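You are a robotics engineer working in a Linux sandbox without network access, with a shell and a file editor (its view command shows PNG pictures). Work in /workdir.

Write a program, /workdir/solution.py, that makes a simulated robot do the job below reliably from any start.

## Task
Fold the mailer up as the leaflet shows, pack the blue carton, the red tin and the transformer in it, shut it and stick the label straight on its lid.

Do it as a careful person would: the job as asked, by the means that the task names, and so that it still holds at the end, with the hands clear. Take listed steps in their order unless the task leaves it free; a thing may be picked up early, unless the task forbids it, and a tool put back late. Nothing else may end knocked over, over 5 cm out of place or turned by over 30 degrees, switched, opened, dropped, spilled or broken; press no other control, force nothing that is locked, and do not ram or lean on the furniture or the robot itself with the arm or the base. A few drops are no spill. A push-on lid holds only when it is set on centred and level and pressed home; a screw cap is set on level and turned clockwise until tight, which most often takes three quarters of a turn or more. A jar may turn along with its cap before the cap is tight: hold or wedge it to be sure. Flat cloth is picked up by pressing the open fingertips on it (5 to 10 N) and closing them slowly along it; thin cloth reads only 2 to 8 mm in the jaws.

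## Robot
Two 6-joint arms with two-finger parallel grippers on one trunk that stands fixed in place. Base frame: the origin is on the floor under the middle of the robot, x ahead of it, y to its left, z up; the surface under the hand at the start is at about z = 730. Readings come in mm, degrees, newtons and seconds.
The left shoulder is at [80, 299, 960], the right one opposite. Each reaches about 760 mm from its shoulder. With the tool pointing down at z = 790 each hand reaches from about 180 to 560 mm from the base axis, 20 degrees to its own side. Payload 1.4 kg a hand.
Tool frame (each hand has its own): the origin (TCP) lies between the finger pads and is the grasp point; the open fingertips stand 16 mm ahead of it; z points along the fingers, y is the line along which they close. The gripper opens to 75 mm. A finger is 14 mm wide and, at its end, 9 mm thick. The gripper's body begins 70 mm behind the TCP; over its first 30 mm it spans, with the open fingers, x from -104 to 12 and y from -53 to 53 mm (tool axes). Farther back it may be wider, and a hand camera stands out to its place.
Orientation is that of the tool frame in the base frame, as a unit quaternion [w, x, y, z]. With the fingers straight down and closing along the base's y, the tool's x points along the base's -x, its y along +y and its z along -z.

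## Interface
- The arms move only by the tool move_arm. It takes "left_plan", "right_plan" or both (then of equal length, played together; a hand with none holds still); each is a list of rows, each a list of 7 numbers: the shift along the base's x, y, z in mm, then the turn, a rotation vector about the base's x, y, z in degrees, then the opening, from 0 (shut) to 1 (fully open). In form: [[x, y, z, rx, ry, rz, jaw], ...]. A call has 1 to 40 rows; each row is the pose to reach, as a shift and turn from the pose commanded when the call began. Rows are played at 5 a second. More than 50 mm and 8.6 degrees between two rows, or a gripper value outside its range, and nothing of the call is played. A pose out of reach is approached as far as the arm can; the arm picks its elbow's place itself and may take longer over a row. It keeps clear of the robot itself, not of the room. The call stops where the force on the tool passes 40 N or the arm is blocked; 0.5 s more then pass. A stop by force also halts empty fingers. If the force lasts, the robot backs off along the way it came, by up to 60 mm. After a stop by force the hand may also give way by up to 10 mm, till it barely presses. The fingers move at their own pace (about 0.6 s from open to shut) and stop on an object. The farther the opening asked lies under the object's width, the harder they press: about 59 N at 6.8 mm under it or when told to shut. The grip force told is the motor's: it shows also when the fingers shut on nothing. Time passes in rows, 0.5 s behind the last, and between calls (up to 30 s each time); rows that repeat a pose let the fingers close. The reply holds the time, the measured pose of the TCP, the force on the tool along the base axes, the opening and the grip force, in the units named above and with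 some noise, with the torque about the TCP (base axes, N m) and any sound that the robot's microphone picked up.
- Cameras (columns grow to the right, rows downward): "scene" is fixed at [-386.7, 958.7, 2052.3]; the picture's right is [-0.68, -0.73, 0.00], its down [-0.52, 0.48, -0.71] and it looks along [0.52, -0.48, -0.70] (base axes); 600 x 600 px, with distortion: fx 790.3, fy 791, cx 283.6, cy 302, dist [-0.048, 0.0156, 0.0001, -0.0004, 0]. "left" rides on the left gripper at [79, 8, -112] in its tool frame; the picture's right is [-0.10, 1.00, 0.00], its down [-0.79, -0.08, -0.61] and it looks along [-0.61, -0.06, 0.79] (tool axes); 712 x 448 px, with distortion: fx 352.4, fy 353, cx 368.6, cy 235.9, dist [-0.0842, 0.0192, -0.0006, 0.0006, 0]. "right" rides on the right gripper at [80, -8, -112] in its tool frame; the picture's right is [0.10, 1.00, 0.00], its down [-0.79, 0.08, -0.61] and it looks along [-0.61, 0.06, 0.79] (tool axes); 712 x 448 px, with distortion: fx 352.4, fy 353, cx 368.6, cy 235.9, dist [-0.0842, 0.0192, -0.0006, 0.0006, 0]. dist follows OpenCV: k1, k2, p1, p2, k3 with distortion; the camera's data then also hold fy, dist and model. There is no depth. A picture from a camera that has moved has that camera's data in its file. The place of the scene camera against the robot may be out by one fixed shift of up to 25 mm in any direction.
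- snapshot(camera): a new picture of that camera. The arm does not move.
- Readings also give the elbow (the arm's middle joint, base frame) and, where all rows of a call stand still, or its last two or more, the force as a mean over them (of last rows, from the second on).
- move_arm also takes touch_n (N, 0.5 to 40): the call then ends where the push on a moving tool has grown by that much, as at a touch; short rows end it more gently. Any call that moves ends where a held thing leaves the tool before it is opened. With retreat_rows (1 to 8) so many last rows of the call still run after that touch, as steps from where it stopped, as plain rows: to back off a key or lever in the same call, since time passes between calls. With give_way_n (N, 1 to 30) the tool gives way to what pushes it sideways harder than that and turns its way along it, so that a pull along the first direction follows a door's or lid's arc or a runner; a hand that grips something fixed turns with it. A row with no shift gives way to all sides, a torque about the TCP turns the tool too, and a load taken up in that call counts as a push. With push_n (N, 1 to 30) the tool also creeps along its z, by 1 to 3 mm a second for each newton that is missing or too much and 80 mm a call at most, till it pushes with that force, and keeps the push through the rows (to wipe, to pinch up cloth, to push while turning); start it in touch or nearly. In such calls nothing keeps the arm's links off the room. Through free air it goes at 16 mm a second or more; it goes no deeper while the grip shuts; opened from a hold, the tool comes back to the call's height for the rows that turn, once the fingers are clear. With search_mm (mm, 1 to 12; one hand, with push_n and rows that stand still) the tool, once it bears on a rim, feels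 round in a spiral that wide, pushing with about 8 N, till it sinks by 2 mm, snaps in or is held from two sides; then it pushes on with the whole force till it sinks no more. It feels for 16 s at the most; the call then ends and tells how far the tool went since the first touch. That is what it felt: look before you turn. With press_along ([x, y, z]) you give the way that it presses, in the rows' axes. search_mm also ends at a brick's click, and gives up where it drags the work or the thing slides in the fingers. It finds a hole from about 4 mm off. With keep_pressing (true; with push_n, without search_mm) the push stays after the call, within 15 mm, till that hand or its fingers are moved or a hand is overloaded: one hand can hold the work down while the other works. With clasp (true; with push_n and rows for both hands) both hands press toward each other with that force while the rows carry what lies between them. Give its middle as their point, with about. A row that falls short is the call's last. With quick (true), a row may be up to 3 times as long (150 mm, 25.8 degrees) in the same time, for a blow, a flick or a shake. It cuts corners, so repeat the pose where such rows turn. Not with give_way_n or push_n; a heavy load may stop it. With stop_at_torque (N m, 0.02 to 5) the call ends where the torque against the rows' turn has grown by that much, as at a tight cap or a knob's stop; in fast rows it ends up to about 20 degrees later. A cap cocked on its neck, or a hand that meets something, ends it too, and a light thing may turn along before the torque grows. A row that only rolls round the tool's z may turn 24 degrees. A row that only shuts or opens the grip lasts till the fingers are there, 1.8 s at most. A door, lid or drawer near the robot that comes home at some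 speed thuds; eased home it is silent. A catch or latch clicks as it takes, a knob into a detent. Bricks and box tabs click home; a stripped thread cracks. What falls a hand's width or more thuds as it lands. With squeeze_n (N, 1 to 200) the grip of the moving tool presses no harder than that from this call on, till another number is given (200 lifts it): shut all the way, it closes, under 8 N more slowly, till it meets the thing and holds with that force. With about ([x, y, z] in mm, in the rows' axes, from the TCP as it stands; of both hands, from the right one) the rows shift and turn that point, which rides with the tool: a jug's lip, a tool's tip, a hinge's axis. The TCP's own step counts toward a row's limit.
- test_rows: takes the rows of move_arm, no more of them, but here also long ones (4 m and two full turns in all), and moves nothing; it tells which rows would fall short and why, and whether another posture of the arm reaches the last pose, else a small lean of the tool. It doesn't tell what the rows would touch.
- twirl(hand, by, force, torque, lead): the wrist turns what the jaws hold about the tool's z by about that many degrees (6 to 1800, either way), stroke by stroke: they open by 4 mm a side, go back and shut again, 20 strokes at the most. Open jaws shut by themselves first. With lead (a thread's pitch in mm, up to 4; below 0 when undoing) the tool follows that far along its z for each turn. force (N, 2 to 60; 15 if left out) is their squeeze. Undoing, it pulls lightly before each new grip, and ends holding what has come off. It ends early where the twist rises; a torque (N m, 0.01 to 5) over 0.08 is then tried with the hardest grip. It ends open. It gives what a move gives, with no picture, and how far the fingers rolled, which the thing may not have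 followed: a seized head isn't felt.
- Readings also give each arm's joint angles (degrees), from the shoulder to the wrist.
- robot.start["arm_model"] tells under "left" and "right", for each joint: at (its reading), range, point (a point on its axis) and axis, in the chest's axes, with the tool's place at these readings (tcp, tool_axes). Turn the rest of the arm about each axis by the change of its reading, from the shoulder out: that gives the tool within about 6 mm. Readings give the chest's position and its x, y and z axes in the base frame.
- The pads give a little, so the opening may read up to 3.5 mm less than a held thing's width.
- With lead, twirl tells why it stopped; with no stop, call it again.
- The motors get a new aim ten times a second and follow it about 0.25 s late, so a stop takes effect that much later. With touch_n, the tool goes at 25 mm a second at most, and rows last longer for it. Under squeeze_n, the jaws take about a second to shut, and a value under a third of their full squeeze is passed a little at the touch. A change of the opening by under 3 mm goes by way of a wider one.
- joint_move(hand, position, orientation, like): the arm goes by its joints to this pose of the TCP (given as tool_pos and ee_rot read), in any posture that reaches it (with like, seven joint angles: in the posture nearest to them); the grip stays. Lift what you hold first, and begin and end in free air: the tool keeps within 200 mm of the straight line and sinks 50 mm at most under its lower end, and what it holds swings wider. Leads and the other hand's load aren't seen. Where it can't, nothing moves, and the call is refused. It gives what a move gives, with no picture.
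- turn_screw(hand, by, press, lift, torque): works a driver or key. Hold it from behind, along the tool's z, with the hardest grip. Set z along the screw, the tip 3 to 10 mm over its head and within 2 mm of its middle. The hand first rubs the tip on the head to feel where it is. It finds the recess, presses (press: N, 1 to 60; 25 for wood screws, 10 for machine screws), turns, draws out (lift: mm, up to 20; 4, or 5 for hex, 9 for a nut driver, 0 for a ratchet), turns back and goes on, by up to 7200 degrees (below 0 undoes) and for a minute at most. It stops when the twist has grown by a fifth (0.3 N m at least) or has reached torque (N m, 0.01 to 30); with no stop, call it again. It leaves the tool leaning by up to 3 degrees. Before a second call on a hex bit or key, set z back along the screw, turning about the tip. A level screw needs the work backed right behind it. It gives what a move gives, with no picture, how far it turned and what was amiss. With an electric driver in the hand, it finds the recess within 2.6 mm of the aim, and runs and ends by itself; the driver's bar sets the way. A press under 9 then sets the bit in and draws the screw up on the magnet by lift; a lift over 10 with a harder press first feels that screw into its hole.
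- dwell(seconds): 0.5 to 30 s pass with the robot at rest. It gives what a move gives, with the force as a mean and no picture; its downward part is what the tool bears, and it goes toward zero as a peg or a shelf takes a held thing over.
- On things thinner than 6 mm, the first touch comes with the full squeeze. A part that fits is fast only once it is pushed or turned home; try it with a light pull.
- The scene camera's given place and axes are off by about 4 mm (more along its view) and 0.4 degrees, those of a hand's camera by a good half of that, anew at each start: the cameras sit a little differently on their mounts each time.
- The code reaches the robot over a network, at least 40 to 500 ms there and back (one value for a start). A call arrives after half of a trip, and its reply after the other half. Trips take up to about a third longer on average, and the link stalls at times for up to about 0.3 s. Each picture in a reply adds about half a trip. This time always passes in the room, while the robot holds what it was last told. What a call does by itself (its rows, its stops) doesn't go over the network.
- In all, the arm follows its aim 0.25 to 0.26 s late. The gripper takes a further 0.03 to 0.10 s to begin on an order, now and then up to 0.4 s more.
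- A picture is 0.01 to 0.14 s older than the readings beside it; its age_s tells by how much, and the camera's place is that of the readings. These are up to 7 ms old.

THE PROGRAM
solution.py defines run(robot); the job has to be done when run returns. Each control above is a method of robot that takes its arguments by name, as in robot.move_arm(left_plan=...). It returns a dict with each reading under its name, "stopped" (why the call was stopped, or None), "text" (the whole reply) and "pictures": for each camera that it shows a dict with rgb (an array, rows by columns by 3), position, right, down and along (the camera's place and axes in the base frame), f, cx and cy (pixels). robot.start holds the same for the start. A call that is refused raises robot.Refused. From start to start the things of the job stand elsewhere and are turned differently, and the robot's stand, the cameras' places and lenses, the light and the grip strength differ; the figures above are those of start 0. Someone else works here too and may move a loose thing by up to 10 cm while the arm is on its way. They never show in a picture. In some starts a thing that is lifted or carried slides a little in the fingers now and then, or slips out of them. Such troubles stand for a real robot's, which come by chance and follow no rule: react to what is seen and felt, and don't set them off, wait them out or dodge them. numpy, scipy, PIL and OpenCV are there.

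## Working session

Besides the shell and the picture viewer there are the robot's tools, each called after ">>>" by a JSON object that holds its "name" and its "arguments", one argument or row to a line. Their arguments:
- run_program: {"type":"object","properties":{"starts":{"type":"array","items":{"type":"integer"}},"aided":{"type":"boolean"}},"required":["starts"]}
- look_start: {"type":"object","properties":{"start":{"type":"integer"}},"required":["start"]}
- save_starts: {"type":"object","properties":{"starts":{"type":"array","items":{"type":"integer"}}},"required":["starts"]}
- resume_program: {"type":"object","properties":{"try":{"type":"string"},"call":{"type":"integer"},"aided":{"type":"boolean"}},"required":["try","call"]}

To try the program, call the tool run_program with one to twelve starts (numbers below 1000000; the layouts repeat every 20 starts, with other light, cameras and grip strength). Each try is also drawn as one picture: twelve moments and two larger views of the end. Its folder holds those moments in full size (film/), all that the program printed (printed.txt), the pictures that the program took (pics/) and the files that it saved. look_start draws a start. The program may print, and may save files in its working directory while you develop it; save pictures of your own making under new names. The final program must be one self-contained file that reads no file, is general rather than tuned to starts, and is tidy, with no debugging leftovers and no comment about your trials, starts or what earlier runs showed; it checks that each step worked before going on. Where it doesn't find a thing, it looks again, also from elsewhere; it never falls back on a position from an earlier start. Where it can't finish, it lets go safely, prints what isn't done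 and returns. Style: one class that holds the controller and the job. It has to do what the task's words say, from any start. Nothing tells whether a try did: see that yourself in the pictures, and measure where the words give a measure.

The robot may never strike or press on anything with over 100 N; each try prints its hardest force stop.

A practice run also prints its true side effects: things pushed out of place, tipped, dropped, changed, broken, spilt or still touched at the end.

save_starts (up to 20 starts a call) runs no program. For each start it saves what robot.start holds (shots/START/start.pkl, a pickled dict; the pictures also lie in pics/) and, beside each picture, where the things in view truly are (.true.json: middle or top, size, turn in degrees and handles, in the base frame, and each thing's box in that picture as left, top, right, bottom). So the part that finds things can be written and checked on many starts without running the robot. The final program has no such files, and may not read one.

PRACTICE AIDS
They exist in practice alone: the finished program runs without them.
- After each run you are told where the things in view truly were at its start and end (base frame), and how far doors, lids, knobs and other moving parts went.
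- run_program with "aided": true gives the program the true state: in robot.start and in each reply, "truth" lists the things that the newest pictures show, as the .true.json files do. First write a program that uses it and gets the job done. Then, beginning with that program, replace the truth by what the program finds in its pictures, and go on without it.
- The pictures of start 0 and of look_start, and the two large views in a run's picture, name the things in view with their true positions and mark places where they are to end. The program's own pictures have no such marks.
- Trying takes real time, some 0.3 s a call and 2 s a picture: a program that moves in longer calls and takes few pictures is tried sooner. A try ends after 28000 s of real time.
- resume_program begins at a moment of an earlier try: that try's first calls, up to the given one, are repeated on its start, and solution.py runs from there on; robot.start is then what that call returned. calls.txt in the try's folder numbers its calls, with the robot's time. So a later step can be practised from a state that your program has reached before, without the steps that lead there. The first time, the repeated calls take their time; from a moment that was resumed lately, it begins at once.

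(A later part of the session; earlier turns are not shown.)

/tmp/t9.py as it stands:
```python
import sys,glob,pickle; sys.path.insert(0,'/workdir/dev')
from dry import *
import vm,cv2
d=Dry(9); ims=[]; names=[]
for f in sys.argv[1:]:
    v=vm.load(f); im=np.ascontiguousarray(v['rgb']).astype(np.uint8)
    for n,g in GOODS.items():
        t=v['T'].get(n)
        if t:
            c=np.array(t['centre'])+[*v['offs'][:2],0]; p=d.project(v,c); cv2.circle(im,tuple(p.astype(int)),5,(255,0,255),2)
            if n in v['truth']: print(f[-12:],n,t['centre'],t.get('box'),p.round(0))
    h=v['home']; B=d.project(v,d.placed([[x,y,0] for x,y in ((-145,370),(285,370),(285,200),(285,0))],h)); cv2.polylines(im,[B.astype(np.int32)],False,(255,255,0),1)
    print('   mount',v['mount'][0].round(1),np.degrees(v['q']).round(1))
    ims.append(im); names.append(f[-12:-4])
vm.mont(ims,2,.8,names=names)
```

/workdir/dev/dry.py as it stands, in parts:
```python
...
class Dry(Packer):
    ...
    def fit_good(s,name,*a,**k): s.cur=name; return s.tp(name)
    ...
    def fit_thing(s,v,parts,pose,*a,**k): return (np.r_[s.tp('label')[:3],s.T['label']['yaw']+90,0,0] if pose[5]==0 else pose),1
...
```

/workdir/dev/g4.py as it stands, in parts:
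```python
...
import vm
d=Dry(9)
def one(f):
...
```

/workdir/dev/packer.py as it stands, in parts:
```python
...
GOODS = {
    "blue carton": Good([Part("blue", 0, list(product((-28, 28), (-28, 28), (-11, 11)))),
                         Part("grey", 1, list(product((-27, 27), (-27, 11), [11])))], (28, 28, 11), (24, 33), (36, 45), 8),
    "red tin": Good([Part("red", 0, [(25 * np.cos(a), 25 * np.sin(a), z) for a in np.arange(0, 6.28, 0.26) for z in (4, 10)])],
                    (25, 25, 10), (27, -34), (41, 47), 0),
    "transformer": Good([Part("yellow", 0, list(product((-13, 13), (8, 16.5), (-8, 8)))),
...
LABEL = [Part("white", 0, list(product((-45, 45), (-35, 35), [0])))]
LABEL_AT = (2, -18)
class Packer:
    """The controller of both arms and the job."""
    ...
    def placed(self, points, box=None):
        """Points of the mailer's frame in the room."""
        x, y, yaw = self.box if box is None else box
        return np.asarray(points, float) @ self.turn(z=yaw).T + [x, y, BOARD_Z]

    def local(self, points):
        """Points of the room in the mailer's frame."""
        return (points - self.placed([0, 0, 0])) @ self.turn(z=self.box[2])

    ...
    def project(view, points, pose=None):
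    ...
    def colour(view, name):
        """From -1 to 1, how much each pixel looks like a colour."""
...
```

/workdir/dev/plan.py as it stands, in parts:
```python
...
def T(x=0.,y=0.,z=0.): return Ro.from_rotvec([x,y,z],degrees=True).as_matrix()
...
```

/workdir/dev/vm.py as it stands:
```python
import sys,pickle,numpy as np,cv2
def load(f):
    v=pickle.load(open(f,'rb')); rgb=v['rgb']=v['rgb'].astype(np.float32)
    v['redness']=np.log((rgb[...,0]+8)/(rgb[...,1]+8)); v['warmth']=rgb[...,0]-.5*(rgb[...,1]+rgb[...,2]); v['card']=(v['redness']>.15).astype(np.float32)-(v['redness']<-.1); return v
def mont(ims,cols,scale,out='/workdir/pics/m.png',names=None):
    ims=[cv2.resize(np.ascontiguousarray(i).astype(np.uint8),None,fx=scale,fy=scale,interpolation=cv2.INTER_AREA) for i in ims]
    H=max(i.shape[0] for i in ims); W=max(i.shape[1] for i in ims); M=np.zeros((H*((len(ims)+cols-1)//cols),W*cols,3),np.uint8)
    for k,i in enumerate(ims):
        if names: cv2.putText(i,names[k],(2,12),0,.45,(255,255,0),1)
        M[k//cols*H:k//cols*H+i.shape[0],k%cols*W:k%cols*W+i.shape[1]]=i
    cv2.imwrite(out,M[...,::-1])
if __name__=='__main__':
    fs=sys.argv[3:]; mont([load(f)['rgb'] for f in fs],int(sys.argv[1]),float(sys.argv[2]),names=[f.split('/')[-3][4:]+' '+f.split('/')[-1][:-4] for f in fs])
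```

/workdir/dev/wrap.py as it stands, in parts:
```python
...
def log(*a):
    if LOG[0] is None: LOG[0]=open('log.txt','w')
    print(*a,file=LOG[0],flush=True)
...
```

View /workdir/pics/m.png

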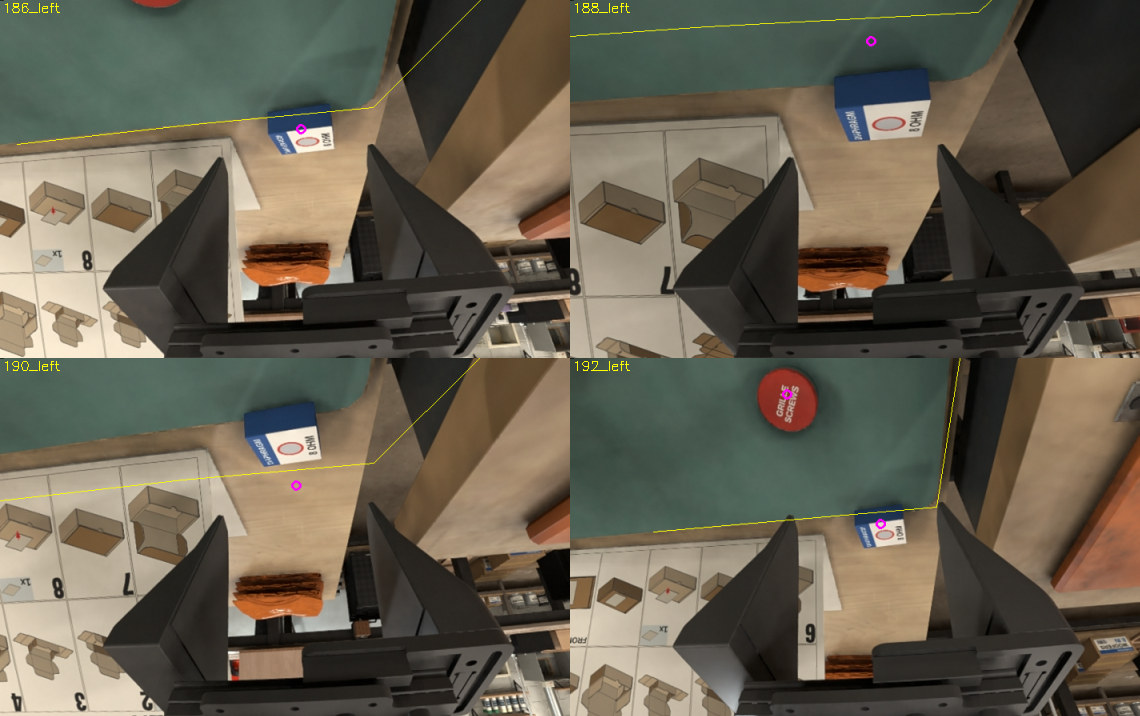

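```bash
cd /workdir; grep -v "look l\|look r" runs/097_start36/log.txt | cut -c1-180
```

```text
== step 0 finding the mailer call 0 clock 0 real 0
#1 calibrate:3 M(329,50,742) y0 t0 l e(-0,-2,1) F(-2,0,-1) w75.0 r e(-1,2,0) F(2,0,0) w75.0
  fit 14 [0.9 0.9 1.  1.  1.2 0.5 0.5 0.5 0.6 0.7 0.7 0.8 1.  0.7] [-0.1 -0.2 -3.1] [-1.8  2.   0. ]
  fit 22 [0.9 0.9 1.  1.  1.2 0.5 0.5 0.5 0.6 0.7 0.7 0.8 1.1 1.3 0.8 0.9 0.7 0.6 0.9 0.6 0.6 0.8] [-0.1 -0.2 -3.1] [ 0.   0.4 -4.4]
  calibrated [327.7  48.1  -0.6] offs [-1.3 -1.9 -0.6]
== step 1 the front wall call 48 clock 91 real 193
#49 make_room:9 l e(1,-3,1) F(0,1,2) w0.2 r e(-1,-1,-1) F(-0,-0,1) w0.0
#50 feel_board:2 l e(1,-2,1) F(-0,0,1) w0.2
#51 feel_board:4 l e(1,-2,-1) F(-1,-0,2) w0.2
#52 feel_board:4 l e(1,-2,-2) F(2,-1,13) w0.2
#53 feel_board:2 r e(-0,0,-1) F(-0,0,2) w0.0
#54 feel_board:4 r e(-0,0,-0) F(1,-0,1) w0.0
#55 feel_board:4 r e(-0,1,-1) F(-0,0,2) w0.0
#56 feel_board:4 r e(-0,1,-2) F(-1,-1,11) w0.0
#57 make_room:11 M(336,49,743) y-1 t0 l e(1,1,1) F(0,0,-3) w0.2 r e(1,0,1) F(0,0,-1) w0.0
#58 locate:3 l e(0,-2,0) F(-0,-0,0) w74.8 r e(-0,2,-0) F(-1,-1,-1) w74.9
  located [335.1  47.6  -0.8] err [0.4 0.5 0.8] n 440 
#61 hold_down:8 l e(-0,-3,2) F(3,1,19) w0.0
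#62 lift_floor:15 r e(1,-1,-1) F(1,-1,1) w74.9
#63 feel_board:2 r e(1,-0,-1) F(-0,-2,2) w74.9
#64 feel_board:4 r e(1,1,0) F(-1,-2,1) w74.9
#65 feel_board:4 r e(0,1,-1) F(-1,-3,3) w74.9
#66 feel_board:4 r e(1,1,-2) F(0,-2,7) w74.9
#67 lift_floor:17 M(338,49,757) y0 t14 F=4.8 B=13.9 oL=1 r e(-3,1,2) F(-6,-1,-2) w75.0
#68 lift_floor:22 M(336,49,744) y0 t1 F=1.3 B=1.2 r e(1,0,-2) F(-0,-1,5) w74.9
#69 lift_floor:23 M(339,48,759) y0 t16 F=3.6 B=16.2 r e(-3,1,1) F(-6,-0,-2) w75.0
#70 lift_floor:24 M(393,47,801) y0 t86 B=86.4 r e(-4,-2,-4) F(-5,-3,-0) w75.0
#71 lift_floor:25 M(394,47,801) y0 t87
#72 lift_floor:26 M(365,47,793) y0 t58 F=1.9 B=57.3 r e(-5,1,-5) F(-2,-1,1) w74.9
#73 lift_floor:27 M(360,47,789) y0 t52 B=51.8 r e(0,-0,2) F(2,-0,1) w19.5
#74 lift_floor:28 r e(1,0,1) F(3,2,-0) w2.4
#75 raise_front:5 eFR=-4.8 l e(0,0,1) F(3,1,-1) w0.0
#76 raise_front:8 M(340,50,743) y-1 t0 F=118 B=41.1 r e(-6,-3,-1) F(-2,-2,3) w2.4
#77 raise_front:10 M(341,50,742) y-1 t0 F=141 eFL=-9.5 eFR=-9.7 oL=0.1 r e(0,2,1) F(-6,-1,12) w16.3
#78 raise_front:11 F=145 eFL=-18.2 eFR=-18.2
#79 raise_front:12 M(343,50,742) y-1 t0 F=82.4 eFL=-6.1 eFR=-6.1 r e(2,0,0) F(2,2,-1) w16.2
#80 raise_front:14 M(339,52,743) y-1 t0 F=87.3 r e(-1,-1,-1) F(-1,-1,1) w2.2
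== step 2 the back wall call 81 clock 174 real 343
#83 raise_back:2 blue(481,242,752 y97 t0) l e(-5,-3,-6) F(2,8,11) w59.8
#84 raise_back:4 M(337,51,743) y0 t0 F=88.4 B=80.6 l e(1,-0,0) F(3,1,-1) w1.9
#85 raise_back:7 M(337,51,743) y-1 t0 F=85.6 r e(-0,-1,0) F(-2,-0,-2) w0.0
#86 raise_back:9 M(335,50,744) y-1 t1 B=120 eBL=1.4 l e(2,1,-1) F(-0,-1,2) w1.9
#87 raise_back:11 M(335,50,742) y-1 t0 B=135 eBL=-0 tL=0.9 l e(0,0,-1) F(4,0,7) w13.0
#88 raise_back:12
#89 raise_back:13 M(328,49,742) y2 t0 B=76.3 eBL=-1.1 l e(-1,0,-1) F(-3,0,2) w29.6
#90 locate:3 eBR=-1 l e(-1,-1,0) F(2,-0,0) w74.5 r e(0,2,1) F(2,1,1) w75.0
  located [327.   48.2   2. ] err [0.3 1.1 0.6] n 303 front 86 back 75 lid 2
== step 3 the right ears call 93 clock 222 real 444
#94 hold_down:8 l e(3,-2,-0) F(-0,2,27) w0.0
#95 fold_ear:15 r e(0,0,1) F(1,-0,-0) w69.8
#96 fold_ear:17 M(333,52,742) y6 t0 B=77.2 eBR=27.4 r e(-5,-2,-5) F(0,-2,2) w0.3
#97 fold_ear:21 r e(1,0,2) F(-1,1,-2) w0.3
#98 secure_ear:5 r e(2,-1,2) F(-0,-1,-1) w74.5
  support -0.25 against {'right back ear': 5}
#100 fold_ear:15 r e(-1,1,0) F(3,-2,2) w69.6
#101 fold_ear:17 r e(-6,-2,-4) F(0,-0,0) w0.0
#102 fold_ear:21 r e(-1,1,4) F(-0,0,-2) w0.0
#103 secure_ear:5 r e(0,-1,-0) F(-1,-0,-2) w75.1
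  support -0.27 against {'right back ear': 5}
#105 fold_ear:15 r e(-2,2,-0) F(2,-1,1) w69.9
#106 fold_ear:17 eBR=28.5 r e(-6,-1,-5) F(-0,-2,0) w0.0
#107 fold_ear:21 r e(-1,0,2) F(1,1,-2) w0.0
#108 secure_ear:5 r e(-1,-0,1) F(-2,-1,-1) w74.4
  support -0.20 against {'right back ear': 5}
FAILED Failed('the right back ear did not stay in') secure_ear:1052 < fold_right_ears:1187 < work:1664 < main:1675 < run:1668
real 558 s
```

```bash
cd /workdir; for s in runs/097_start* runs/092_start*; do echo "$s"; sed -n '/== step 2/,/== step 4/p' $s/log.txt | grep "raise_back:13\|fold_ear:1[57]\|hold_down" | cut -c1-130 | head -4 | sed 's/^#[0-9]* / /' | tr '\n' '|' | sed 's/raise_back:13//; s/hold_down:8//; s/fold_ear:1[57]//g; s/ w[0-9.]*//g; s/ t0//g'; echo; done
```

```text
runs/097_start20
  M(366,174,742) y4 B=67.7 eBL=-1.4 l e(1,0,-0) F(3,1,-0)|  l e(2,-0,-1) F(-1,1,28)|  r e(0,-1,-2) F(1,1,1)|  B=61 eBR=156 r e(-2,1,-2) F(-0,-1,2)|
runs/097_start21
  M(321,127,742) y4 B=69.6 eBL=-1.3 oL=0 l e(-2,-1,1) F(-2,-1,1)|  l e(2,-1,0) F(-1,1,26)|  r e(0,-0,-1) F(2,-0,-1)|  B=63.7 eBR=158 r e(-3,2,-0) F(-2,-3,2)|
runs/097_start22
  M(321,61,743) y2 B=64.2 eBL=-0.3 l e(-2,0,-0) F(-3,-0,2)|  M(321,61,742) y2 l e(1,-2,-0) F(-1,1,27)|  r e(-1,0,-1) F(0,-1,0)|  B=57.4 eBR=155 r e(-1,2,-1) F(0,-0,1)|
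runs/097_start23
  M(415,52,742) y5 B=71 eBL=-1.4 l e(-1,1,-2) F(-4,-2,1)|  l e(2,-2,-0) F(-0,1,22)|  r e(2,1,2) F(6,0,-1)|  B=62.4 eBR=158 r e(-3,1,-3) F(-3,-2,1)|
runs/097_start24
  M(361,166,742) y3 B=70.8 eBL=-1.4 l e(-2,0,-1) F(-3,-2,1)|  l e(2,0,-0) F(-2,1,28)|  r e(1,1,-4) F(0,-0,1)|  B=64.8 eBR=158 r e(-4,0,-3) F(0,-1,2)|
runs/097_start25
  M(323,170,742) y4 B=70.5 eBL=-1.4 l e(-2,-1,-1) F(-2,-1,2)|  l e(1,-1,-1) F(-1,1,22)|  r e(-1,-1,-2) F(1,-0,1)|  B=61.9 eBR=157 r e(-3,1,-2) F(-2,-2,1)|
runs/097_start27
  M(328,73,742) y3 B=72.3 eBL=-1.4 l e(-1,0,-1) F(-2,-2,1)|  l e(3,-2,-0) F(-2,1,26)|  r e(-0,-0,-1) F(0,-0,1)|  M(329,74,742) y3 B=69.1 eBR=158 r e(-4,1,-2) F(-1,-2,3)|
runs/097_start31
  M(323,54,742) y5 B=72.2 eBL=-1.3 l e(-1,1,-2) F(1,-0,1)|  l e(1,-1,-0) F(-1,2,24)|  r e(-1,0,1) F(2,-0,1)|  B=66.9 eBR=162 r e(-4,1,-2) F(-1,-2,1)|
runs/097_start33
  M(363,117,742) y2 B=72.5 eBL=-1.4 l e(-0,1,1) F(-3,-1,1)|  l e(3,-1,0) F(-1,2,26)|  r e(1,-1,-1) F(-1,-0,1)|  B=66.9 eBR=158 r e(-2,1,-1) F(-2,-2,2)|
runs/097_start36
  M(328,49,742) y2 B=76.3 eBL=-1.1 l e(-1,0,-1) F(-3,0,2)|  l e(3,-2,-0) F(-0,2,27)|  r e(0,0,1) F(1,-0,-0)|  M(333,52,742) y6 B=77.2 eBR=27.4 r e(-5,-2,-5) F(0,-2,2)|
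runs/097_start38
  M(417,64,742) y4 B=71.7 eBL=-1.4 l e(-1,2,-1) F(-3,-0,0)|  l e(2,-1,-0) F(-1,2,19)|  r e(-1,1,2) F(1,-0,0)|  B=67.1 eBR=158 r e(-2,1,-1) F(-2,-2,0)|
runs/097_start39
  M(360,167,742) y3 B=74 eBL=-1.1 l e(1,0,-1) F(-3,-3,2)|  l e(2,1,-1) F(-1,0,20)|  r e(3,0,2) F(2,0,2)|  B=65.5 eBR=154 r e(-3,1,-3) F(-2,-4,1)|
runs/092_start0
  M(367,170,742) y3 B=69.2 eBL=-0.9 l e(0,-0,-3) F(-3,-2,1)|  l e(3,-0,-1) F(-2,1,28)|  r e(1,0,-2) F(-2,-2,2)|  B=60.3 eBR=152 r e(-1,-0,-2) F(-2,-2,2)|
runs/092_start13
  M(358,111,743) y2 B=60.2 eBL=1.3 l e(-2,1,-0) F(-4,-2,2)|  M(358,111,742) y2 l e(3,-1,-1) F(0,1,22)|  r e(0,-1,-1) F(1,-0,-0)|  B=51.9 eBR=154 r e(-1,2,-1) F(-2,-2,1)|
runs/092_start3
  M(413,53,742) y4 B=71.9 eBL=-1.4 l e(-1,1,-3) F(-5,-1,1)|  l e(2,-1,0) F(1,-1,19)|  r e(0,2,2) F(6,-1,-0)|  B=66.1 eBR=158 r e(-3,1,-2) F(-2,-2,0)|
runs/092_start5
  M(325,164,742) y6 B=69.9 eBL=-1.3 l e(-0,1,-1) F(-2,-1,2)|  l e(3,-2,0) F(-1,1,27)|  r e(-2,-0,-3) F(0,-0,2)|  M(326,164,742) y6 B=63.3 eBR=156 r e(-2,1,-1) F(-1,-1,1)|
runs/092_start6
  M(318,61,742) y4 B=72.4 eBL=-1.4 l e(-1,0,-0) F(-3,-1,1)|  l e(0,-1,-1) F(-3,3,26)|  r e(-1,1,-0) F(1,-1,0)|  B=66.4 eBR=156 r e(-4,1,-2) F(-1,-1,1)|
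runs/092_start9
  M(321,65,742) y4 B=69.4 eBL=-1.3 oL=0 l e(-0,1,-0) F(-2,-0,1)|  l e(1,-1,-1) F(-2,1,26)|  r e(-0,-0,2) F(1,-1,0)|  B=66.5 eBR=159 r e(-2,1,-1) F(-1,-2,1)|
```

```bash
cd /workdir; for n in 20 31 25 39; do echo == $n; sed -n '/== step 10/,$p' runs/097_start$n/log.txt | grep "lay_label:1\|take_label:1[34]\|fit labe" | cut -c1-130; done; echo; sed -n '/== step 8/,/== step 10/p' runs/097_start27/log.txt | grep -v "look l\|look r" | cut -c1-150;  for s in runs/097_start*; do grep "crease_flap:1[4-9]\|crease_flap:2" $s/log.txt | sed 's/^#[0-9]* crease_flap//; s/ w[0-9.]*//g; s/ t0//g; s/M([0-9,]*)//' | tr '\n' '|' | cut -c1-260; done
```

```text
== 20
  fit labe [ 133.1 -286.4   75. ] [-1.1  0.   0. ] q 0.98 err [-1.2 -4.   0. ] -0
#308 take_label:13 labe(544,-103,823 y-91 t0) r e(-3,1,-5) F(-1,1,1) w0.0
#309 take_label:14 labe(505,-103,879 y-90 t37) r e(-1,-1,0) F(2,2,-2) w0.0
  fit labe [  6.4 -18.4 127.1] [ 1.2  0.  44.3] q 0.89 err [ 2.9  0.2 -0.9] 0
#317 lay_label:11 labe(394,152,812 y-86 t1) r e(-1,-0,-1) F(1,3,1) w0.0
#318 lay_label:12 labe(391,151,811 y-86 t11) r e(-0,1,1) F(0,0,-1) w15.3
#319 lay_label:13 labe(366,149,821 y-87 t26) r e(0,-1,3) F(1,0,-2) w15.3
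#320 lay_label:14 labe(351,-53,881 y-84 t88) r e(-0,1,1) F(-4,-1,-1) w74.7
  fit labe [ 1.  18.2 60. ] [31.7  0.   0. ] q 0.27 err [ 38.5  42.9 -37. ] -14
== 31
  fit labe [ 117.3 -276.6   75. ] [0.2 0.  0. ] q 0.99 err [ 1.3 -2.3  0. ] 0
#331 take_label:13 labe(491,-222,824 y-90 t0) r e(-2,0,-3) F(3,1,0) w0.0
#332 take_label:14 labe(452,-222,881 y-89 t37) r e(-1,-1,0) F(1,0,-1) w0.0
  fit labe [  3.1 -22.3 125.9] [ 0.7  0.  44.5] q 0.84 err [ 2.1 -2.9 -6.1] 1
#340 lay_label:11 labe(358,31,813 y-86 t2) r e(0,-1,-0) F(0,-1,2) w0.0
#341 lay_label:12 labe(355,30,810 y-86 t11) r e(0,-1,3) F(-1,0,-1) w15.2
#342 lay_label:13 labe(327,26,823 y-86 t30) r e(1,-0,2) F(0,-1,-2) w15.2
#343 lay_label:14 labe(311,-181,884 y-87 t90) r e(1,1,-0) F(-0,-1,0) w74.8
  fit labe [-10.1  23.3  60. ] [-29.2   0.    0. ] q 0.36 err [ 21.9  16.4 -44. ] -0
== 25
  fit labe [ 112.2 -283.2   75. ] [0.1 0.  0. ] q 0.99 err [ 1.5 -1.8  0. ] 0
#325 take_label:13 labe(494,-110,823 y-90 t0) r e(-2,1,-5) F(0,0,3) w0.0
#326 take_label:14 labe(455,-110,878 y-89 t37) r e(-1,-1,1) F(2,2,-2) w0.0
  fit labe [  4.  -19.1 127.5] [ 0.8  0.  43.7] q 0.91 err [ 2.2 -0.3 -2.5] 1
#335 lay_label:11 lid=87.4 labe(364,144,813 y-86 t2) r e(-0,0,-3) F(-0,-0,2) w0.0
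#336 lay_label:12 lid=89 flap=90.2 labe(362,144,810 y-86 t3) r e(-1,-1,1) F(0,3,0) w14.4
#337 lay_label:13 M(359,163,742) y4 t0 labe(360,144,802 y-86 t0) r e(-2,0,1) F(0,1,-2) w14.5
#338 lay_label:14 r e(-0,-1,-1) F(-1,-0,-1) w74.9
  fit labe [ -0.3 -18.9  60. ] [3.8 0.  0. ] q 0.98 err [ 0.3 -0.2  1. ] -0
== 39
  fit labe [ 167.3 -274.7   75. ] [0. 0. 0.] q 0.99 err [6.2 1.3 0. ] 0
#298 take_label:13 labe(541,-104,823 y-90 t0) r e(-1,1,-7) F(-1,-1,3) w0.2
#299 take_label:14 labe(502,-104,880 y-90 t37) r e(-1,-1,1) F(2,2,-2) w0.2
  fit labe [  0.4 -20.  128.2] [ 0.1  0.  45.9] q 0.84 err [ 3.4  0.  -3.8] -1
#307 lay_label:11 labe(375,153,809 y-89 t5) r e(-1,-1,-2) F(1,-2,0) w0.2
#308 lay_label:12 M(373,172,742) y0 t0 labe(372,153,809 y-89 t14) r e(-1,-1,-1) F(0,-3,-1) w15.6
#309 lay_label:13 labe(371,153,800 y-89 t2) r e(-0,0,3) F(2,2,-1) w15.7
#310 lay_label:14 r e(-0,1,1) F(-2,-2,-0) w74.8
  fit labe [ -4.3 -17.6  60. ] [1.6 0.  0. ] q 0.98 err [-1.   0.9  1. ] 1

== step 8 the tuck flap call 308 clock 734 real 1659
#309 crease_flap:11 lid=0 r e(1,1,-0) F(2,1,2) w44.6
#310 crease_flap:12 flap=2.9 r e(1,0,0) F(-0,-0,0) w1.8
#311 crease_flap:14 M(364,66,742) y1 t0 flap=75.9 r e(1,-0,5) F(-0,-1,3) w1.8
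#312 crease_flap:15 lid=7 flap=67.7 r e(2,3,10) F(0,0,5) w60.0
#313 crease_flap:16 lid=5.2 flap=64.2 r e(-7,0,-12) F(-1,-2,6) w60.2
#314 crease_flap:20 r e(-7,1,-11) F(-1,-0,9) w60.2
#315 crease_flap:20 r e(-6,0,-10) F(-1,-1,8) w60.2
#316 crease_flap:20 r e(-7,1,-10) F(-1,-1,7) w60.3
#317 crease_flap:20 r e(-6,0,-9) F(-0,1,8) w60.3
#318 crease_flap:20 r e(-6,1,-9) F(-0,-1,9) w60.3
#319 crease_flap:20 r e(-6,1,-8) F(-1,0,11) w60.7
#320 crease_flap:20 flap=66.7 r e(-5,1,-8) F(0,-1,10) w60.7
#321 crease_flap:21
#322 crease_flap:22 lid=1.1 flap=36.4 r e(-1,-0,-0) F(1,1,-2) w59.5
#323 locate:3 l e(-1,1,-0) F(-2,-0,-1) w74.9 r e(-0,-0,-1) F(-2,-0,-1) w74.7
  located [355.9  69.1   1.1] err [1.1 1.2 0. ] n 313 lid 1 flap 68
== step 9 shutting the lid call 326 clock 764 real 1710
#327 shut_lid:20 lid=-0.6 r e(2,-0,-2) F(0,-0,-0) w63.5
#328 shut_lid:21 lid=-4.8 flap=34.7 r e(-1,4,7) F(1,-0,1) w63.6
#329 shut_lid:23 M(348,66,742) y4 t0 lid=-1.6 flap=5.4 blue(369,103,755 y94 t0) red (377,33,754 y-11 t0) tran(320,34,755 y4 t0) r e(-1,2,8) F(0,-1,0) 
#330 shut_lid:24 M(341,70,742) y0 t0 B=91.3 lid=37.2 flap=19.9 blue(365,105,755 y91 t0) red (369,34,754 y-14 t0) tran(312,39,755 y1 t0) r e(-7,1,-6) F
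#331 shut_lid:25 M(343,74,742) y-2 t0 lid=50.6 flap=21.6 blue(367,109,755 y88 t0) red (369,37,754 y-16 t0) tran(313,44,755 y-1 t0) r e(-5,-2,-9) F(-2,
#332 shut_lid:26 M(342,76,742) y-2 t0 lid=46.9 flap=-12.4 blue(367,111,755 y87 t0) tran(312,46,755 y-1 t0) r e(-14,-3,-10) F(1,-2,6) w58.1
#333 shut_lid:29 lid=62.8 flap=-47.9 wR=88.2 r e(-13,-5,-12) F(-0,-2,11) w62.2
#334 shut_lid:30
#335 shut_lid:31 M(339,75,742) y-3 t0 lid=36.1 flap=-14.3 wR=87.2 blue(365,110,755 y86 t0) red (365,37,754 y-17 t0) tran(309,46,755 y-2 t0) r e(-3,0,1
#336 locate:3 tL=90.5 l e(-0,0,-0) F(0,-1,0) w74.9 r e(-0,-0,-0) F(-2,-1,-1) w74.5
  located [330.8  78.1  -3.3] err [ 1.   1.2 -0.4] n 366 front 85
  support 0.18 against {'lid': 80}
== step 10 the label call 339 clock 793 real 1763
:14  y4 B=85.5 flap=76.2 blue(409,210,755 y-87) red (413,139,754 y-171) tran(356,140,755 y-85) r e(1,-0,2) F(-1,-2,2)|:15 lid=3.3 flap=74.3 r e(2,0,5) F(-1,-1,5)|:16 flap=111 r e(-0,0,0) F(0,2,3)|:21 lid=4.2 flap=115|:22 lid=1.4 flap=65.8 r e(-2,-1,-2) F(1,2,-
:14  y5 lid=-0.1 flap=76.3 r e(1,-0,0) F(-1,-2,3)|:15 lid=2.6 flap=74.4 r e(1,1,3) F(-1,0,6)|:16 flap=115 r e(-2,1,-1) F(-2,-1,5)|:21 flap=118|:22 lid=-1.2 flap=67.5 tL=93.1 r e(-2,-0,-2) F(2,3,-1)|
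:14  y3 lid=0.3 flap=75.2 r e(1,-0,1) F(-1,0,3)|:15 lid=5.6 flap=70.7 r e(1,1,6) F(-0,0,6)|:16 lid=3 flap=69.2 r e(-8,-1,-16) F(-1,-1,8)|:20 flap=71.2 r e(-7,-1,-15) F(-1,-1,10)|:20 flap=74 r e(-7,0,-13) F(-0,-0,9)|:20 flap=91.6 r e(-5,-0,-9) F(0,1,7)|:20 lid=
:14  y1 flap=75.9 r e(1,-0,5) F(-0,-1,3)|:15 lid=7 flap=67.7 r e(2,3,10) F(0,0,5)|:16 lid=5.2 flap=64.2 r e(-7,0,-12) F(-1,-2,6)|:20 r e(-7,1,-11) F(-1,-0,9)|:20 r e(-6,0,-10) F(-1,-1,8)|:20 r e(-7,1,-10) F(-1,-1,7)|:20 r e(-6,0,-9) F(-0,1,8)|:20 r e(-6,1,-9) 
:14  y4 lid=-0.9 flap=76.3 r e(2,-1,5) F(0,-2,2)|:15 lid=5.3 flap=69.8 r e(2,1,9) F(0,-0,3)|:16 lid=2.8 flap=66.7 r e(-8,-0,-14) F(-1,0,8)|:20 r e(-8,-0,-13) F(-1,-1,8)|:20 r e(-8,1,-12) F(-0,0,9)|:20 flap=68.4 r e(-6,0,-12) F(0,0,8)|:20 flap=70.6 r e(-7,1,-11
:14  y3 flap=75.9 blue(399,208,755 y-88) red (406,137,754 y151) tran(344,135,755 y93) r e(0,-0,2) F(-2,-3,3)|:15 lid=3.7 flap=73.6 r e(2,-1,3) F(-1,-1,4)|:16 flap=113 r e(-1,-0,-0) F(-1,1,5)|:21 flap=116|:22 lid=0.4 flap=66.4 r e(1,-1,-2) F(1,1,-2)|
```

```bash
cd /workdir; for s in runs/097_start* runs/092_start*; do grep -H "blue(\|red (\|tran(" $s/log.txt | grep -v "pick:2[5-9]\|pick:30\|stow:\|M(" | cut -c10-150; done | head -20; cat > /tmp/t10.py <<'E'
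import sys,glob,pickle; sys.path.insert(0,'/workdir/dev')
from dry import *
import vm,cv2
d=Dry(9)
for n in (20,22,23,24,25,27,31,38,39):
    V=[vm.load(f)|{'f':f} for f in sorted(glob.glob('/workdir/runs/097_start%d/views/*.pkl'%n))]
    for a,b in zip(V,V[1:]):
        if a['caller'].startswith('locate') and a['camera']=='left' and b['camera']=='right':
            d.box,d.home=a['box'],a['home']; T=b['T']; out=[]
            if a['folds']['lid']>80:
                for vs in ([a],[b],[a,b]):
                    p,q=d.fit_thing(vs,LABEL,np.r_[d.placed([*LABEL_AT,60]),d.box[2],0,0],(4,4,0,4,0,0)); out.append('%s q%.2f'%((p[:2]-T['label']['centre'][:2]-a['offs'][:2]).round(0),q))
                print(n,a['f'][-12:-9],'label',*out); continue
            if a['folds']['left wing']>0: continue
            for name,g in GOODS.items():
                c=np.array(T[name]['centre'])+[*a['offs'][:2],0]
                if np.linalg.norm(d.local(c)[:2]-g.slot)<15:
                    v=b if g.slot[1]>0 else a; qs=[]
                    ft=d.fit_thing
                    def f(*x,**k):
                        r=Packer.fit_thing(d,*x,**k); qs.append(r[1]); return r
                    d.fit_thing=f; p=Packer.fit_good(d,name,[v],d.placed([*g.slot,13])); del d.fit_thing
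                    out.append('%s %s q%.2f'%(name[:3],None if p is None else np.r_[p[:3]-c,(p[3]-T[name]['yaw']+45)%90-45].round(0),qs[-1]))
            if out: print(n,a['f'][-12:-9],*out,flush=True)
E
sed -i 's/^d=Dry(9)$/d=Dry(9); del Dry.fit_thing/' /tmp/t10.py; time python3 /tmp/t10.py
```

```text
start25/log.txt:#200 pick:21 blue(680,490,741 y121 t0) l e(-0,-1,-3) F(-0,-1,0) w75.1
start25/log.txt:#202 pick:23 blue(692,494,741 y122 t0) l e(-11,-3,-13) F(-8,-2,11) w74.6
start27/log.txt:#153 fold_ear:17 B=86.6 eBL=164 red (468,260,751 y-17 t0) l e(-2,-1,-0) F(-3,3,2) w0.1
start36/log.txt:#83 raise_back:2 blue(481,242,752 y97 t0) l e(-5,-3,-6) F(2,8,11) w59.8
start39/log.txt:#136 fold_ear:17 B=87.2 eBL=161 red (470,357,751 y140 t0) l e(-2,-3,2) F(-2,4,1) w0.0
start9/log.txt:#160 crease_side:17 oL=7.3 tL=6.2 iL=5.7 red (370,329,751 y-142 t0) l e(4,2,2) F(-1,4,-2) w0.0
20 201 blu None q-0.07
20 220 blu None q-0.16 red [ -2.  -0.  -0. -20.] q0.79
20 240 blu None q-0.17 red [-1.  1. -0. -2.] q0.79
20 260 blu None q-0.16 red [ -2.  -1.  -0. -15.] q0.77 tra [-1. -4. -0. -1.] q0.38
20 300 label [-149.  134.] q-0.92 [-159.  589.] q-0.84 [-404.  272.] q-0.96
20 322 label [46. 81.] q-0.92 [ 39. 538.] q-0.84 [-98. 212.] q-0.96
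20 334 label [44. 73.] q-0.92 [ 37. 531.] q-0.84 [-95. 207.] q-0.96
22 215 blu None q-0.10
22 235 blu None q-0.19 red [-1. -1. -0. 27.] q0.78
23 205 blu None q0.09
23 225 blu None q-0.05 red [-0. -0. -0. 30.] q0.74
23 244 blu None q-0.08 red [-0. -2. -0. 24.] q0.76 tra None q0.21
24 197 blu None q0.07
24 217 blu None q0.01 red [ -2.  -1.  -0. -35.] q0.79
24 236 blu None q-0.01 red [ -1.   1.  -0. -13.] q0.78
24 255 blu None q0.00 red [ -2.  -2.  -0. -19.] q0.79 tra [-2. -7. -2.  0.] q0.37
24 298 label [-155.  128.] q-0.92 [-163.  584.] q-0.84 [-428.  268.] q-0.96
24 323 label [-1.  1.] q0.91 [-1. -3.] q0.88 [-1. -2.] q0.88
24 335 label [-1.  2.] q0.92 [ 0. -3.] q0.90 [ 0. -1.] q0.89
25 224 blu None q0.18
25 244 blu None q0.01 red [ -2.  -1.  -0. -19.] q0.76
25 268 blu None q-0.02 red [ -2.  -2.  -0. -12.] q0.76 tra [-0. -3.  1. -0.] q0.31
25 315 label [-117.  129.] q-0.91 [-125.  585.] q-0.84 [-378.  275.] q-0.96
25 340 label [ 1. -2.] q0.92 [0. 1.] q0.92 [ 0. -0.] q0.89
25 352 label [0. 1.] q0.90 [ 1. -2.] q0.92 [ 1. -1.] q0.88
27 217 blu None q-0.13
27 237 blu None q-0.21 red [-1.  1. -0. 12.] q0.77
27 258 blu None q-0.18 red [ 1.  2. -0.  8.] q0.78
27 290 blu None q-0.21 red [-1.  0. -0. 15.] q0.77 tra [-1. -3. -0.  1.] q0.40
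27 337 label [-128.  127.] q-0.91 [-132.  584.] q-0.84 [-376.  272.] q-0.95
27 358 label [  2. -92.] q-0.21 [  4. 144.] q0.10 [ 9. 54.] q-0.97
27 370 label [ 21. -73.] q-0.03 [-3. 88.] q0.57 [ 0. 68.] q-0.97
27 373 label [   5. -113.] q0.08 [ 9. 98.] q0.47 [19. 67.] q-0.97
31 214 blu None q-0.06
31 235 blu None q-0.06
31 253 blu None q-0.21 red [ 0. -0. -0. 43.] q0.77
31 272 blu None q-0.23 red [  1.  -2.  -0. -38.] q0.78 tra [ 1. -3. -0.  1.] q0.31
31 322 label [-129.  122.] q-0.92 [-137.  579.] q-0.84 [-400.  263.] q-0.96
31 345 label [45. 82.] q-0.92 [ 37. 538.] q-0.84 [-99. 215.] q-0.96
31 357 label [44. 91.] q-0.92 [ 35. 549.] q-0.84 [-27. 160.] q-0.94
38 207 blu None q-0.10
38 226 blu None q-0.19 red [-1. -1. -0. 21.] q0.77
38 246 blu None q-0.14 red [ 0. -0. -0. 17.] q0.78
38 266 blu None q-0.15 red [-2. -2. -0. 14.] q0.78 tra [-1. -7. -2. -1.] q0.30
39 205 blu None q-0.03
39 226 blu None q-0.11 red [-1.  0. -0. 21.] q0.77
39 245 blu None q-0.16 red [-0.  1. -0. 14.] q0.78 tra [-1. -2. -0. -3.] q0.37
39 288 label [-159.  130.] q-0.91 [-167.  586.] q-0.84 [-425.  272.] q-0.96
39 312 label [-0.  3.] q0.92 [-0. -6.] q0.91 [ 0. -4.] q0.83
39 324 label [0. 3.] q0.92 [ 2. -6.] q0.92 [ 1. -4.] q0.82
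real	3m56.953s
user	3m48.802s
sys	0m2.674s
```

```bash
cd /workdir; sed -n '/== step 6/,/#224/p' runs/097_start25/log.txt | grep -v "look l\|look r" | cut -c1-150 | sed -n '6,40p'; python3 /tmp/t9.py runs/097_start24/views/{255_left,256_right}.pkl runs/097_start38/views/{266_left,267_right}.pkl >/dev/null
```

```text
#193 find_good:7 l e(2,1,-1) F(6,1,-0) w75.1
  fit red  [168.8 240.3  10. ] [15.7  0.   0. ] q 0.93 err [3.5 0.9 0. ] 3
#195 find_good:7 l e(1,1,1) F(3,1,1) w75.1
  fit blue [261.9 348.3   9.1] [124.4  -0.5   7.6] q 0.80 err [7.1 5.2 0.1] -4
  grasp h34 p54 roll r2 #105
#197 pick:14 l e(0,2,-3) F(-0,-0,1) w75.1
  fit blue [259.7 346.7   8.9] [127.4   1.5  10.1] q 0.80 err [ 4.8  3.5 -0.1] -1
  grasp h57 p48 r1 #89
#199 pick:20 l e(-1,0,-2) F(-1,-0,-0) w75.1
#200 pick:21 blue(680,490,741 y121 t0) l e(-0,-1,-3) F(-0,-1,0) w75.1
#201 pick:21 l e(1,-1,-1) F(0,-1,1) w75.1
#202 pick:23 blue(692,494,741 y122 t0) l e(-11,-3,-13) F(-8,-2,11) w74.6
#203 pick:28 l e(1,0,2) F(-2,0,-2) w75.0
#204 find_good:7 l e(1,-0,2) F(3,1,0) w75.0
#206 find_good:7 l e(-2,-1,-2) F(-5,-2,-1) w75.0
  fit blue [333.8 333.1   5. ] [112.9  -6.5 -14.7] q 0.52 err [5.1 4.1 5. ] -9
  grasp h24 p30 roll r0 #86
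#208 pick:14 l e(-0,0,-3) F(1,0,1) w75.0
  fit blue [333.7 331.6   3.6] [120.6   0.3  -5.3] q 0.73 err [5.1 2.5 3.6] -1
  grasp h20 p36 r1 #14
#210 pick:20 l e(-0,-1,-1) F(5,1,0) w75.0
#211 pick:21 l e(1,-2,-3) F(-4,-1,0) w75.0
#212 pick:21 l e(1,-1,-2) F(2,1,1) w75.0
#213 pick:23 l e(-1,-0,-2) F(-4,-1,1) w75.0
#214 pick:25 blue(694,493,741 y120 t0) l e(-2,-0,-1) F(1,0,2) w58.7
#215 pick:30 blue(692,469,817 y118 t1) l e(-0,-1,3) F(8,2,-1) w57.9
  travel #3 r11
#216 stow:13 blue(386,193,852 y98 t9) l e(3,1,-1) F(-2,2,-0) w57.8
#217 stow:16 blue(387,194,823 y98 t9) l e(2,-1,-0) F(-0,-0,1) w57.8
#218 stow:16 l e(3,-1,0) F(-2,1,0) w57.8
#219 stow:17 blue(391,193,763 y98 t9) l e(1,-1,1) F(-1,-0,1) w57.8
#220 stow:18 blue(393,193,758 y98 t6) l e(1,-0,0) F(-1,-0,2) w57.3
#221 stow:19 M(368,161,742) y0 t0 blue(393,194,755 y98 t0) l e(0,-0,2) F(0,-0,-2) w64.4
  travel #1 r16
#222 stow:22 l e(-1,0,-0) F(-2,-0,-2) w74.9
```

View /workdir/pics/m.png

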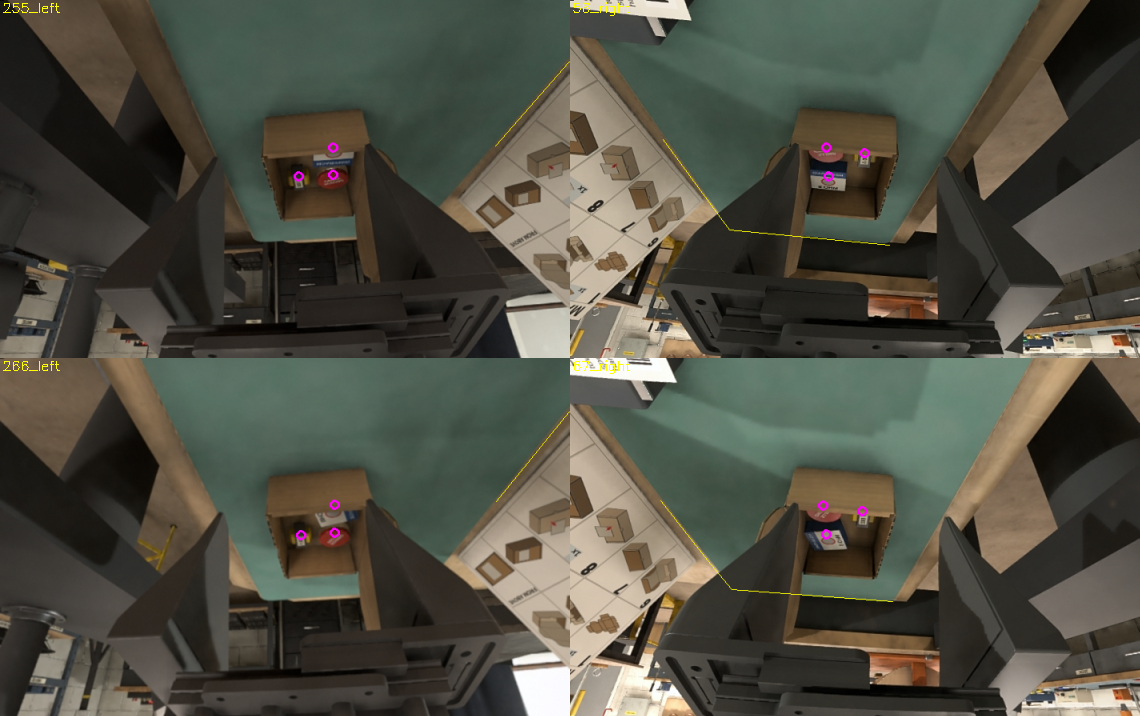

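```bash
cd /workdir; cat > /tmp/t11.py <<'E'
import sys,glob,pickle; sys.path.insert(0,'/workdir/dev')
from dry import *
import vm,cv2
d=Dry(9); ims=[]
for n,k in ((20,260),(23,244),(25,268),(31,272),(38,266),(39,245)):
  for cam,kk,name in (('left',k,'transformer'),('right',k+1,'blue carton')):
    v=vm.load('/workdir/runs/097_start%d/views/%d_%s.pkl'%(n,kk,cam)); c=np.array(v['T'][name]['centre'])+[*v['offs'][:2],0]; u,w=d.project(v,c).astype(int)
    im=v['rgb'][w-35:w+35,u-35:u+35]; col=[d.colour(v,x)[w-35:w+35,u-35:u+35] for x in (('yellow' if cam=='left' else 'blue'),'grey')]
    ims.append(np.vstack([np.clip(im*1.6,0,255),np.dstack([col[0],col[1]/.6,col[1]*0-1])*127+127]))
    if cam=='right':
        L=np.log(im+8)[20:50,20:50].reshape(-1,3); i=np.argsort(L[:,2]-L[:,0])[-150:]; print(n,'blue',im[20:50,20:50].reshape(-1,3)[i].mean(0),(100*(L[i,2]-L[i,1]).mean()).round(),(100*(L[i,2]-L[i,0]).mean()).round(),end=' ')
        i=np.argsort(L[:,1])[-100:]; print('white',np.exp(L[i].mean(0))-8,(100*(L[i,0]-L[i,1]).mean()).round(),(100*(L[i,2]-L[i,1]).mean()).round())
vm.mont(ims,12,1.5)
E
python3 /tmp/t11.py
```

```text
20 blue [16.7 21.9 30.5] 25.0 43.0 white [173.1 160.2 143.8] 7.0 -10.0
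23 blue [13.6 18.5 26.4] 26.0 47.0 white [157.1 146.5 130.4] 7.0 -11.0
25 blue [20.5 28.7 41.3] 28.0 53.0 white [160.2 148.3 134.5] 7.0 -9.0
31 blue [28.6 36.4 49.4] 25.0 45.0 white [181.4 169.7 154.1] 6.0 -9.0
38 blue [16.6 21.2 28.3] 21.0 38.0 white [165.1 153.4 136.6] 7.0 -11.0
39 blue [19.4 25.1 34.3] 24.0 43.0 white [180.8 168.4 151.2] 7.0 -10.0
```

View /workdir/pics/m.png

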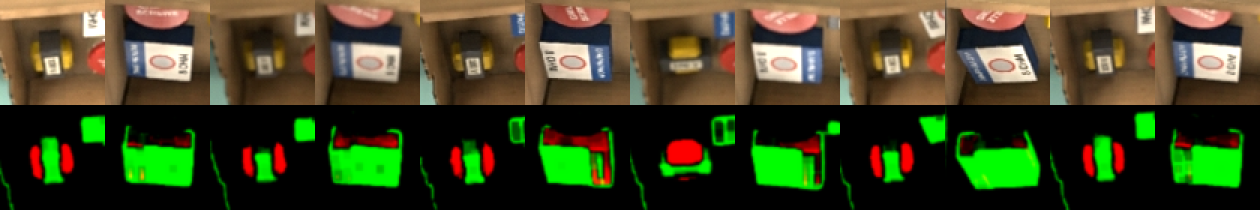

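```bash
cd /workdir; cat runs/097_start*/log.txt | grep located | sed 's/.* n \([0-9]*\).*/\1/' | sort -n | head -12 | tr '\n' ' '; grep -B3 "located.* n [12][0-4][0-9]" runs/097_start*/log.txt | cut -c10-170; cat runs/097_start*/log.txt | grep support | sed 's/support//' | awk '{k=$3$4$5$6; a[k]=a[k]" "$1} END{for(k in a)print k,a[k]}' | cut -c1-200; cat dev/g3.py dev/g4.py
```

```text
58 283 285 293 298 301 303 312 313 314 315 327 {'rightbackear':5}  0.79 0.87 0.83 0.79 0.85 0.79 0.80 0.84 0.86 -0.25 -0.27 -0.20 0.88 0.76
{'leftbackear':5}  0.67 0.82 0.85 0.81 0.73 0.76 0.79 0.72 0.71 0.65 0.66
{'rightfrontear':5}  0.61 0.63 0.80 0.70 0.76 0.73 0.65 0.66 0.74 0.75 0.53
{'leftouter':10,'left  0.95 0.99 0.97 0.97 0.96 0.96 0.95 0.96 0.96 0.98 0.94
{'rightouter':55,'right  0.87 0.87 0.86 0.86 0.88 0.88 0.86 0.87 0.87 0.87 0.87
{'leftouter':55,'left  0.85 0.86 0.86 0.84 0.86 0.87 0.86 0.85 0.86 0.86 0.86
{'rightwing':45}  0.77 0.76 0.68 0.76 0.77 0.69
{'leftwing':45}  0.72 0.71 0.73 0.71 0.67 0.71
{'rightouter':10,'right  0.99 0.98 1.00 1.00 0.99 1.00 0.97 0.98 0.99 0.99 1.00
{'leftfrontear':5}  0.72 0.72 0.78 0.70 0.75 0.76 0.80 0.75 0.79 0.73 0.72
{'lid':80}  0.84 0.84 0.84 0.84 0.85 0.84 0.18 -0.68 0.84 0.82 0.84 0.84
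import sys,glob,time; sys.path.insert(0,'/workdir/dev')
from dry import *
import vm
d=Dry(9)
def one(f):
    v=vm.load(f); n=int(f.split('start')[1].split('/')[0]); d.box=v['box']; d.home=v['home']; out=[]
    if '/088' in f: v['rgb']=(v['rgb']*Dry(n).balance[v['camera']]).astype(np.float32)
    for name,g in GOODS.items():
        t=v['T'][name]; p=np.array(t['centre'])+[*v['offs'][:2],0]; u=d.project(v,p); vis=30<u[0]<680 and 20<u[1]<185
        x=Packer.spot(d,v,g.parts[0].colour,755,d.placed([150,200,0],d.home),300); e=None if x is None else int(np.linalg.norm((x-p)[:2]))
        out.append((name[:3],'ok' if e is not None and e<35 else 'none' if e is None and not vis else 'MISS' if e is None else 'FALSE',f[14:-4],None if x is None else d.local(x)[:2].astype(int).tolist(),e))
    return out
if __name__=='__main__':
    from multiprocessing import Pool
    from collections import Counter
    fs=[f for a in sys.argv[1:] for f in sorted(glob.glob('/workdir/runs/%s/views/*left.pkl'%a))]
    R=sum(Pool(2).map(one,fs),[]); print(Counter(r[:2] for r in R))
    for r in [r for r in R if r[1] in('MISS','FALSE')][:40]: print(*r)
import sys,glob,time; sys.path.insert(0,'/workdir/dev')
from dry import *
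import vm
d=Dry(9)
def one(f):
    v=vm.load(f); n=int(f.split('start')[1].split('/')[0]); d.box=v['box']; d.home=v['home']; out=[]
    if '/088' in f: v['rgb']=(v['rgb']*Dry(n).balance[v['camera']]).astype(np.float32)
    if not v['caller'].startswith(('find_good','pick','pack_g','main')): return []
    for name,g in GOODS.items():
        t=v['T'][name]; p=np.array(t['centre'])+[*v['offs'][:2],0]; u=d.project(v,p); vis=120<u[0]<600 and 50<u[1]<175
        if not vis: continue
        x=Packer.spot(d,v,g.parts[0].colour,755,p,80)
        if x is None: out.append((f[14:-4],name[:3],'nospot')); continue
        Q=[]
        def ft(*a,**k):
            r=Packer.fit_thing(d,*a,**k); Q.append(round(float(r[1]),2)); return r
        d.fit_thing=ft
        r=Packer.fit_good(d,name,[v],x)
        out.append((f[14:-4],name[:3],'rel',(p-[*d.home[:2],741]).astype(int),'tilt',t['tilt'],'dist %.0f'%np.linalg.norm(p-v['pos']),Q,None if r is None else (r[:3]-p,int((r[3]-t['yaw']+45)%90-45),r[4:])))
    return out
if __name__=='__main__':
    from multiprocessing import Pool
    fs=[f for a in sys.argv[1:] for f in sorted(glob.glob('/workdir/runs/%s/views/*left.pkl'%a))]
    for r in sum(Pool(2).map(one,fs),[]): print(*r)
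```

```bash
cd /workdir; grep -B5 -A6 "located.* n 58" runs/097_start*/log.txt | cut -c10-170; grep -h -B4 "located.* n 147" runs/09*/log.txt | cut -c1-170
```

```text
start27/log.txt-#367 press_label:8 M(305,87,742) y-4 t0 lid=75.7 blue(333,123,755 y86 t0) red (335,49,754 y-17 t0) tran(273,56,755 y-2 t0) labe(281,67,822 y-94 t
start27/log.txt-#368 press_label:10 M(304,87,742) y-4 t0 lid=54.7 flap=-7.7 labe(294,67,849 y-94 t34) l e(-0,-1,2) F(-0,-1,-2) w52.0
start27/log.txt-#369 locate:3 l e(-0,-1,0) F(0,-0,-1) w75.0 r e(-0,0,0) F(1,1,-0) w74.5
start27/log.txt-#370 look left
start27/log.txt-#371 look right
start27/log.txt:  located [355.9  84.8  -3.5] err [61.1 -4.1  0.4] n 58 
start27/log.txt-#372 locate:3 l e(-1,-1,-0) F(2,-0,1) w75.0 r e(0,0,1) F(2,1,1) w74.5
start27/log.txt-#373 look left
start27/log.txt-#374 look right
start27/log.txt-  located [295.2  88.8  -3.5] err [ 0.4 -0.1  0.4] n 337 
start27/log.txt-  support -0.68 against {'lid': 80}
start27/log.txt-FAILED Failed('the lid came open again') check:868 < stick_label:1522 < work:1664 < main:1675 < run:1668
#341 rub_label:9 l e(-1,1,3) F(0,0,-1) w0.1
#342 locate:3 l e(-1,-0,0) F(-1,-1,-0) w74.7 r e(-0,0,-2) F(-0,0,-0) w74.6
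#343 look left
#344 look right
  located [296.4  53.1   2.2] err [23.3  1.5 -0.4] n 147 
```

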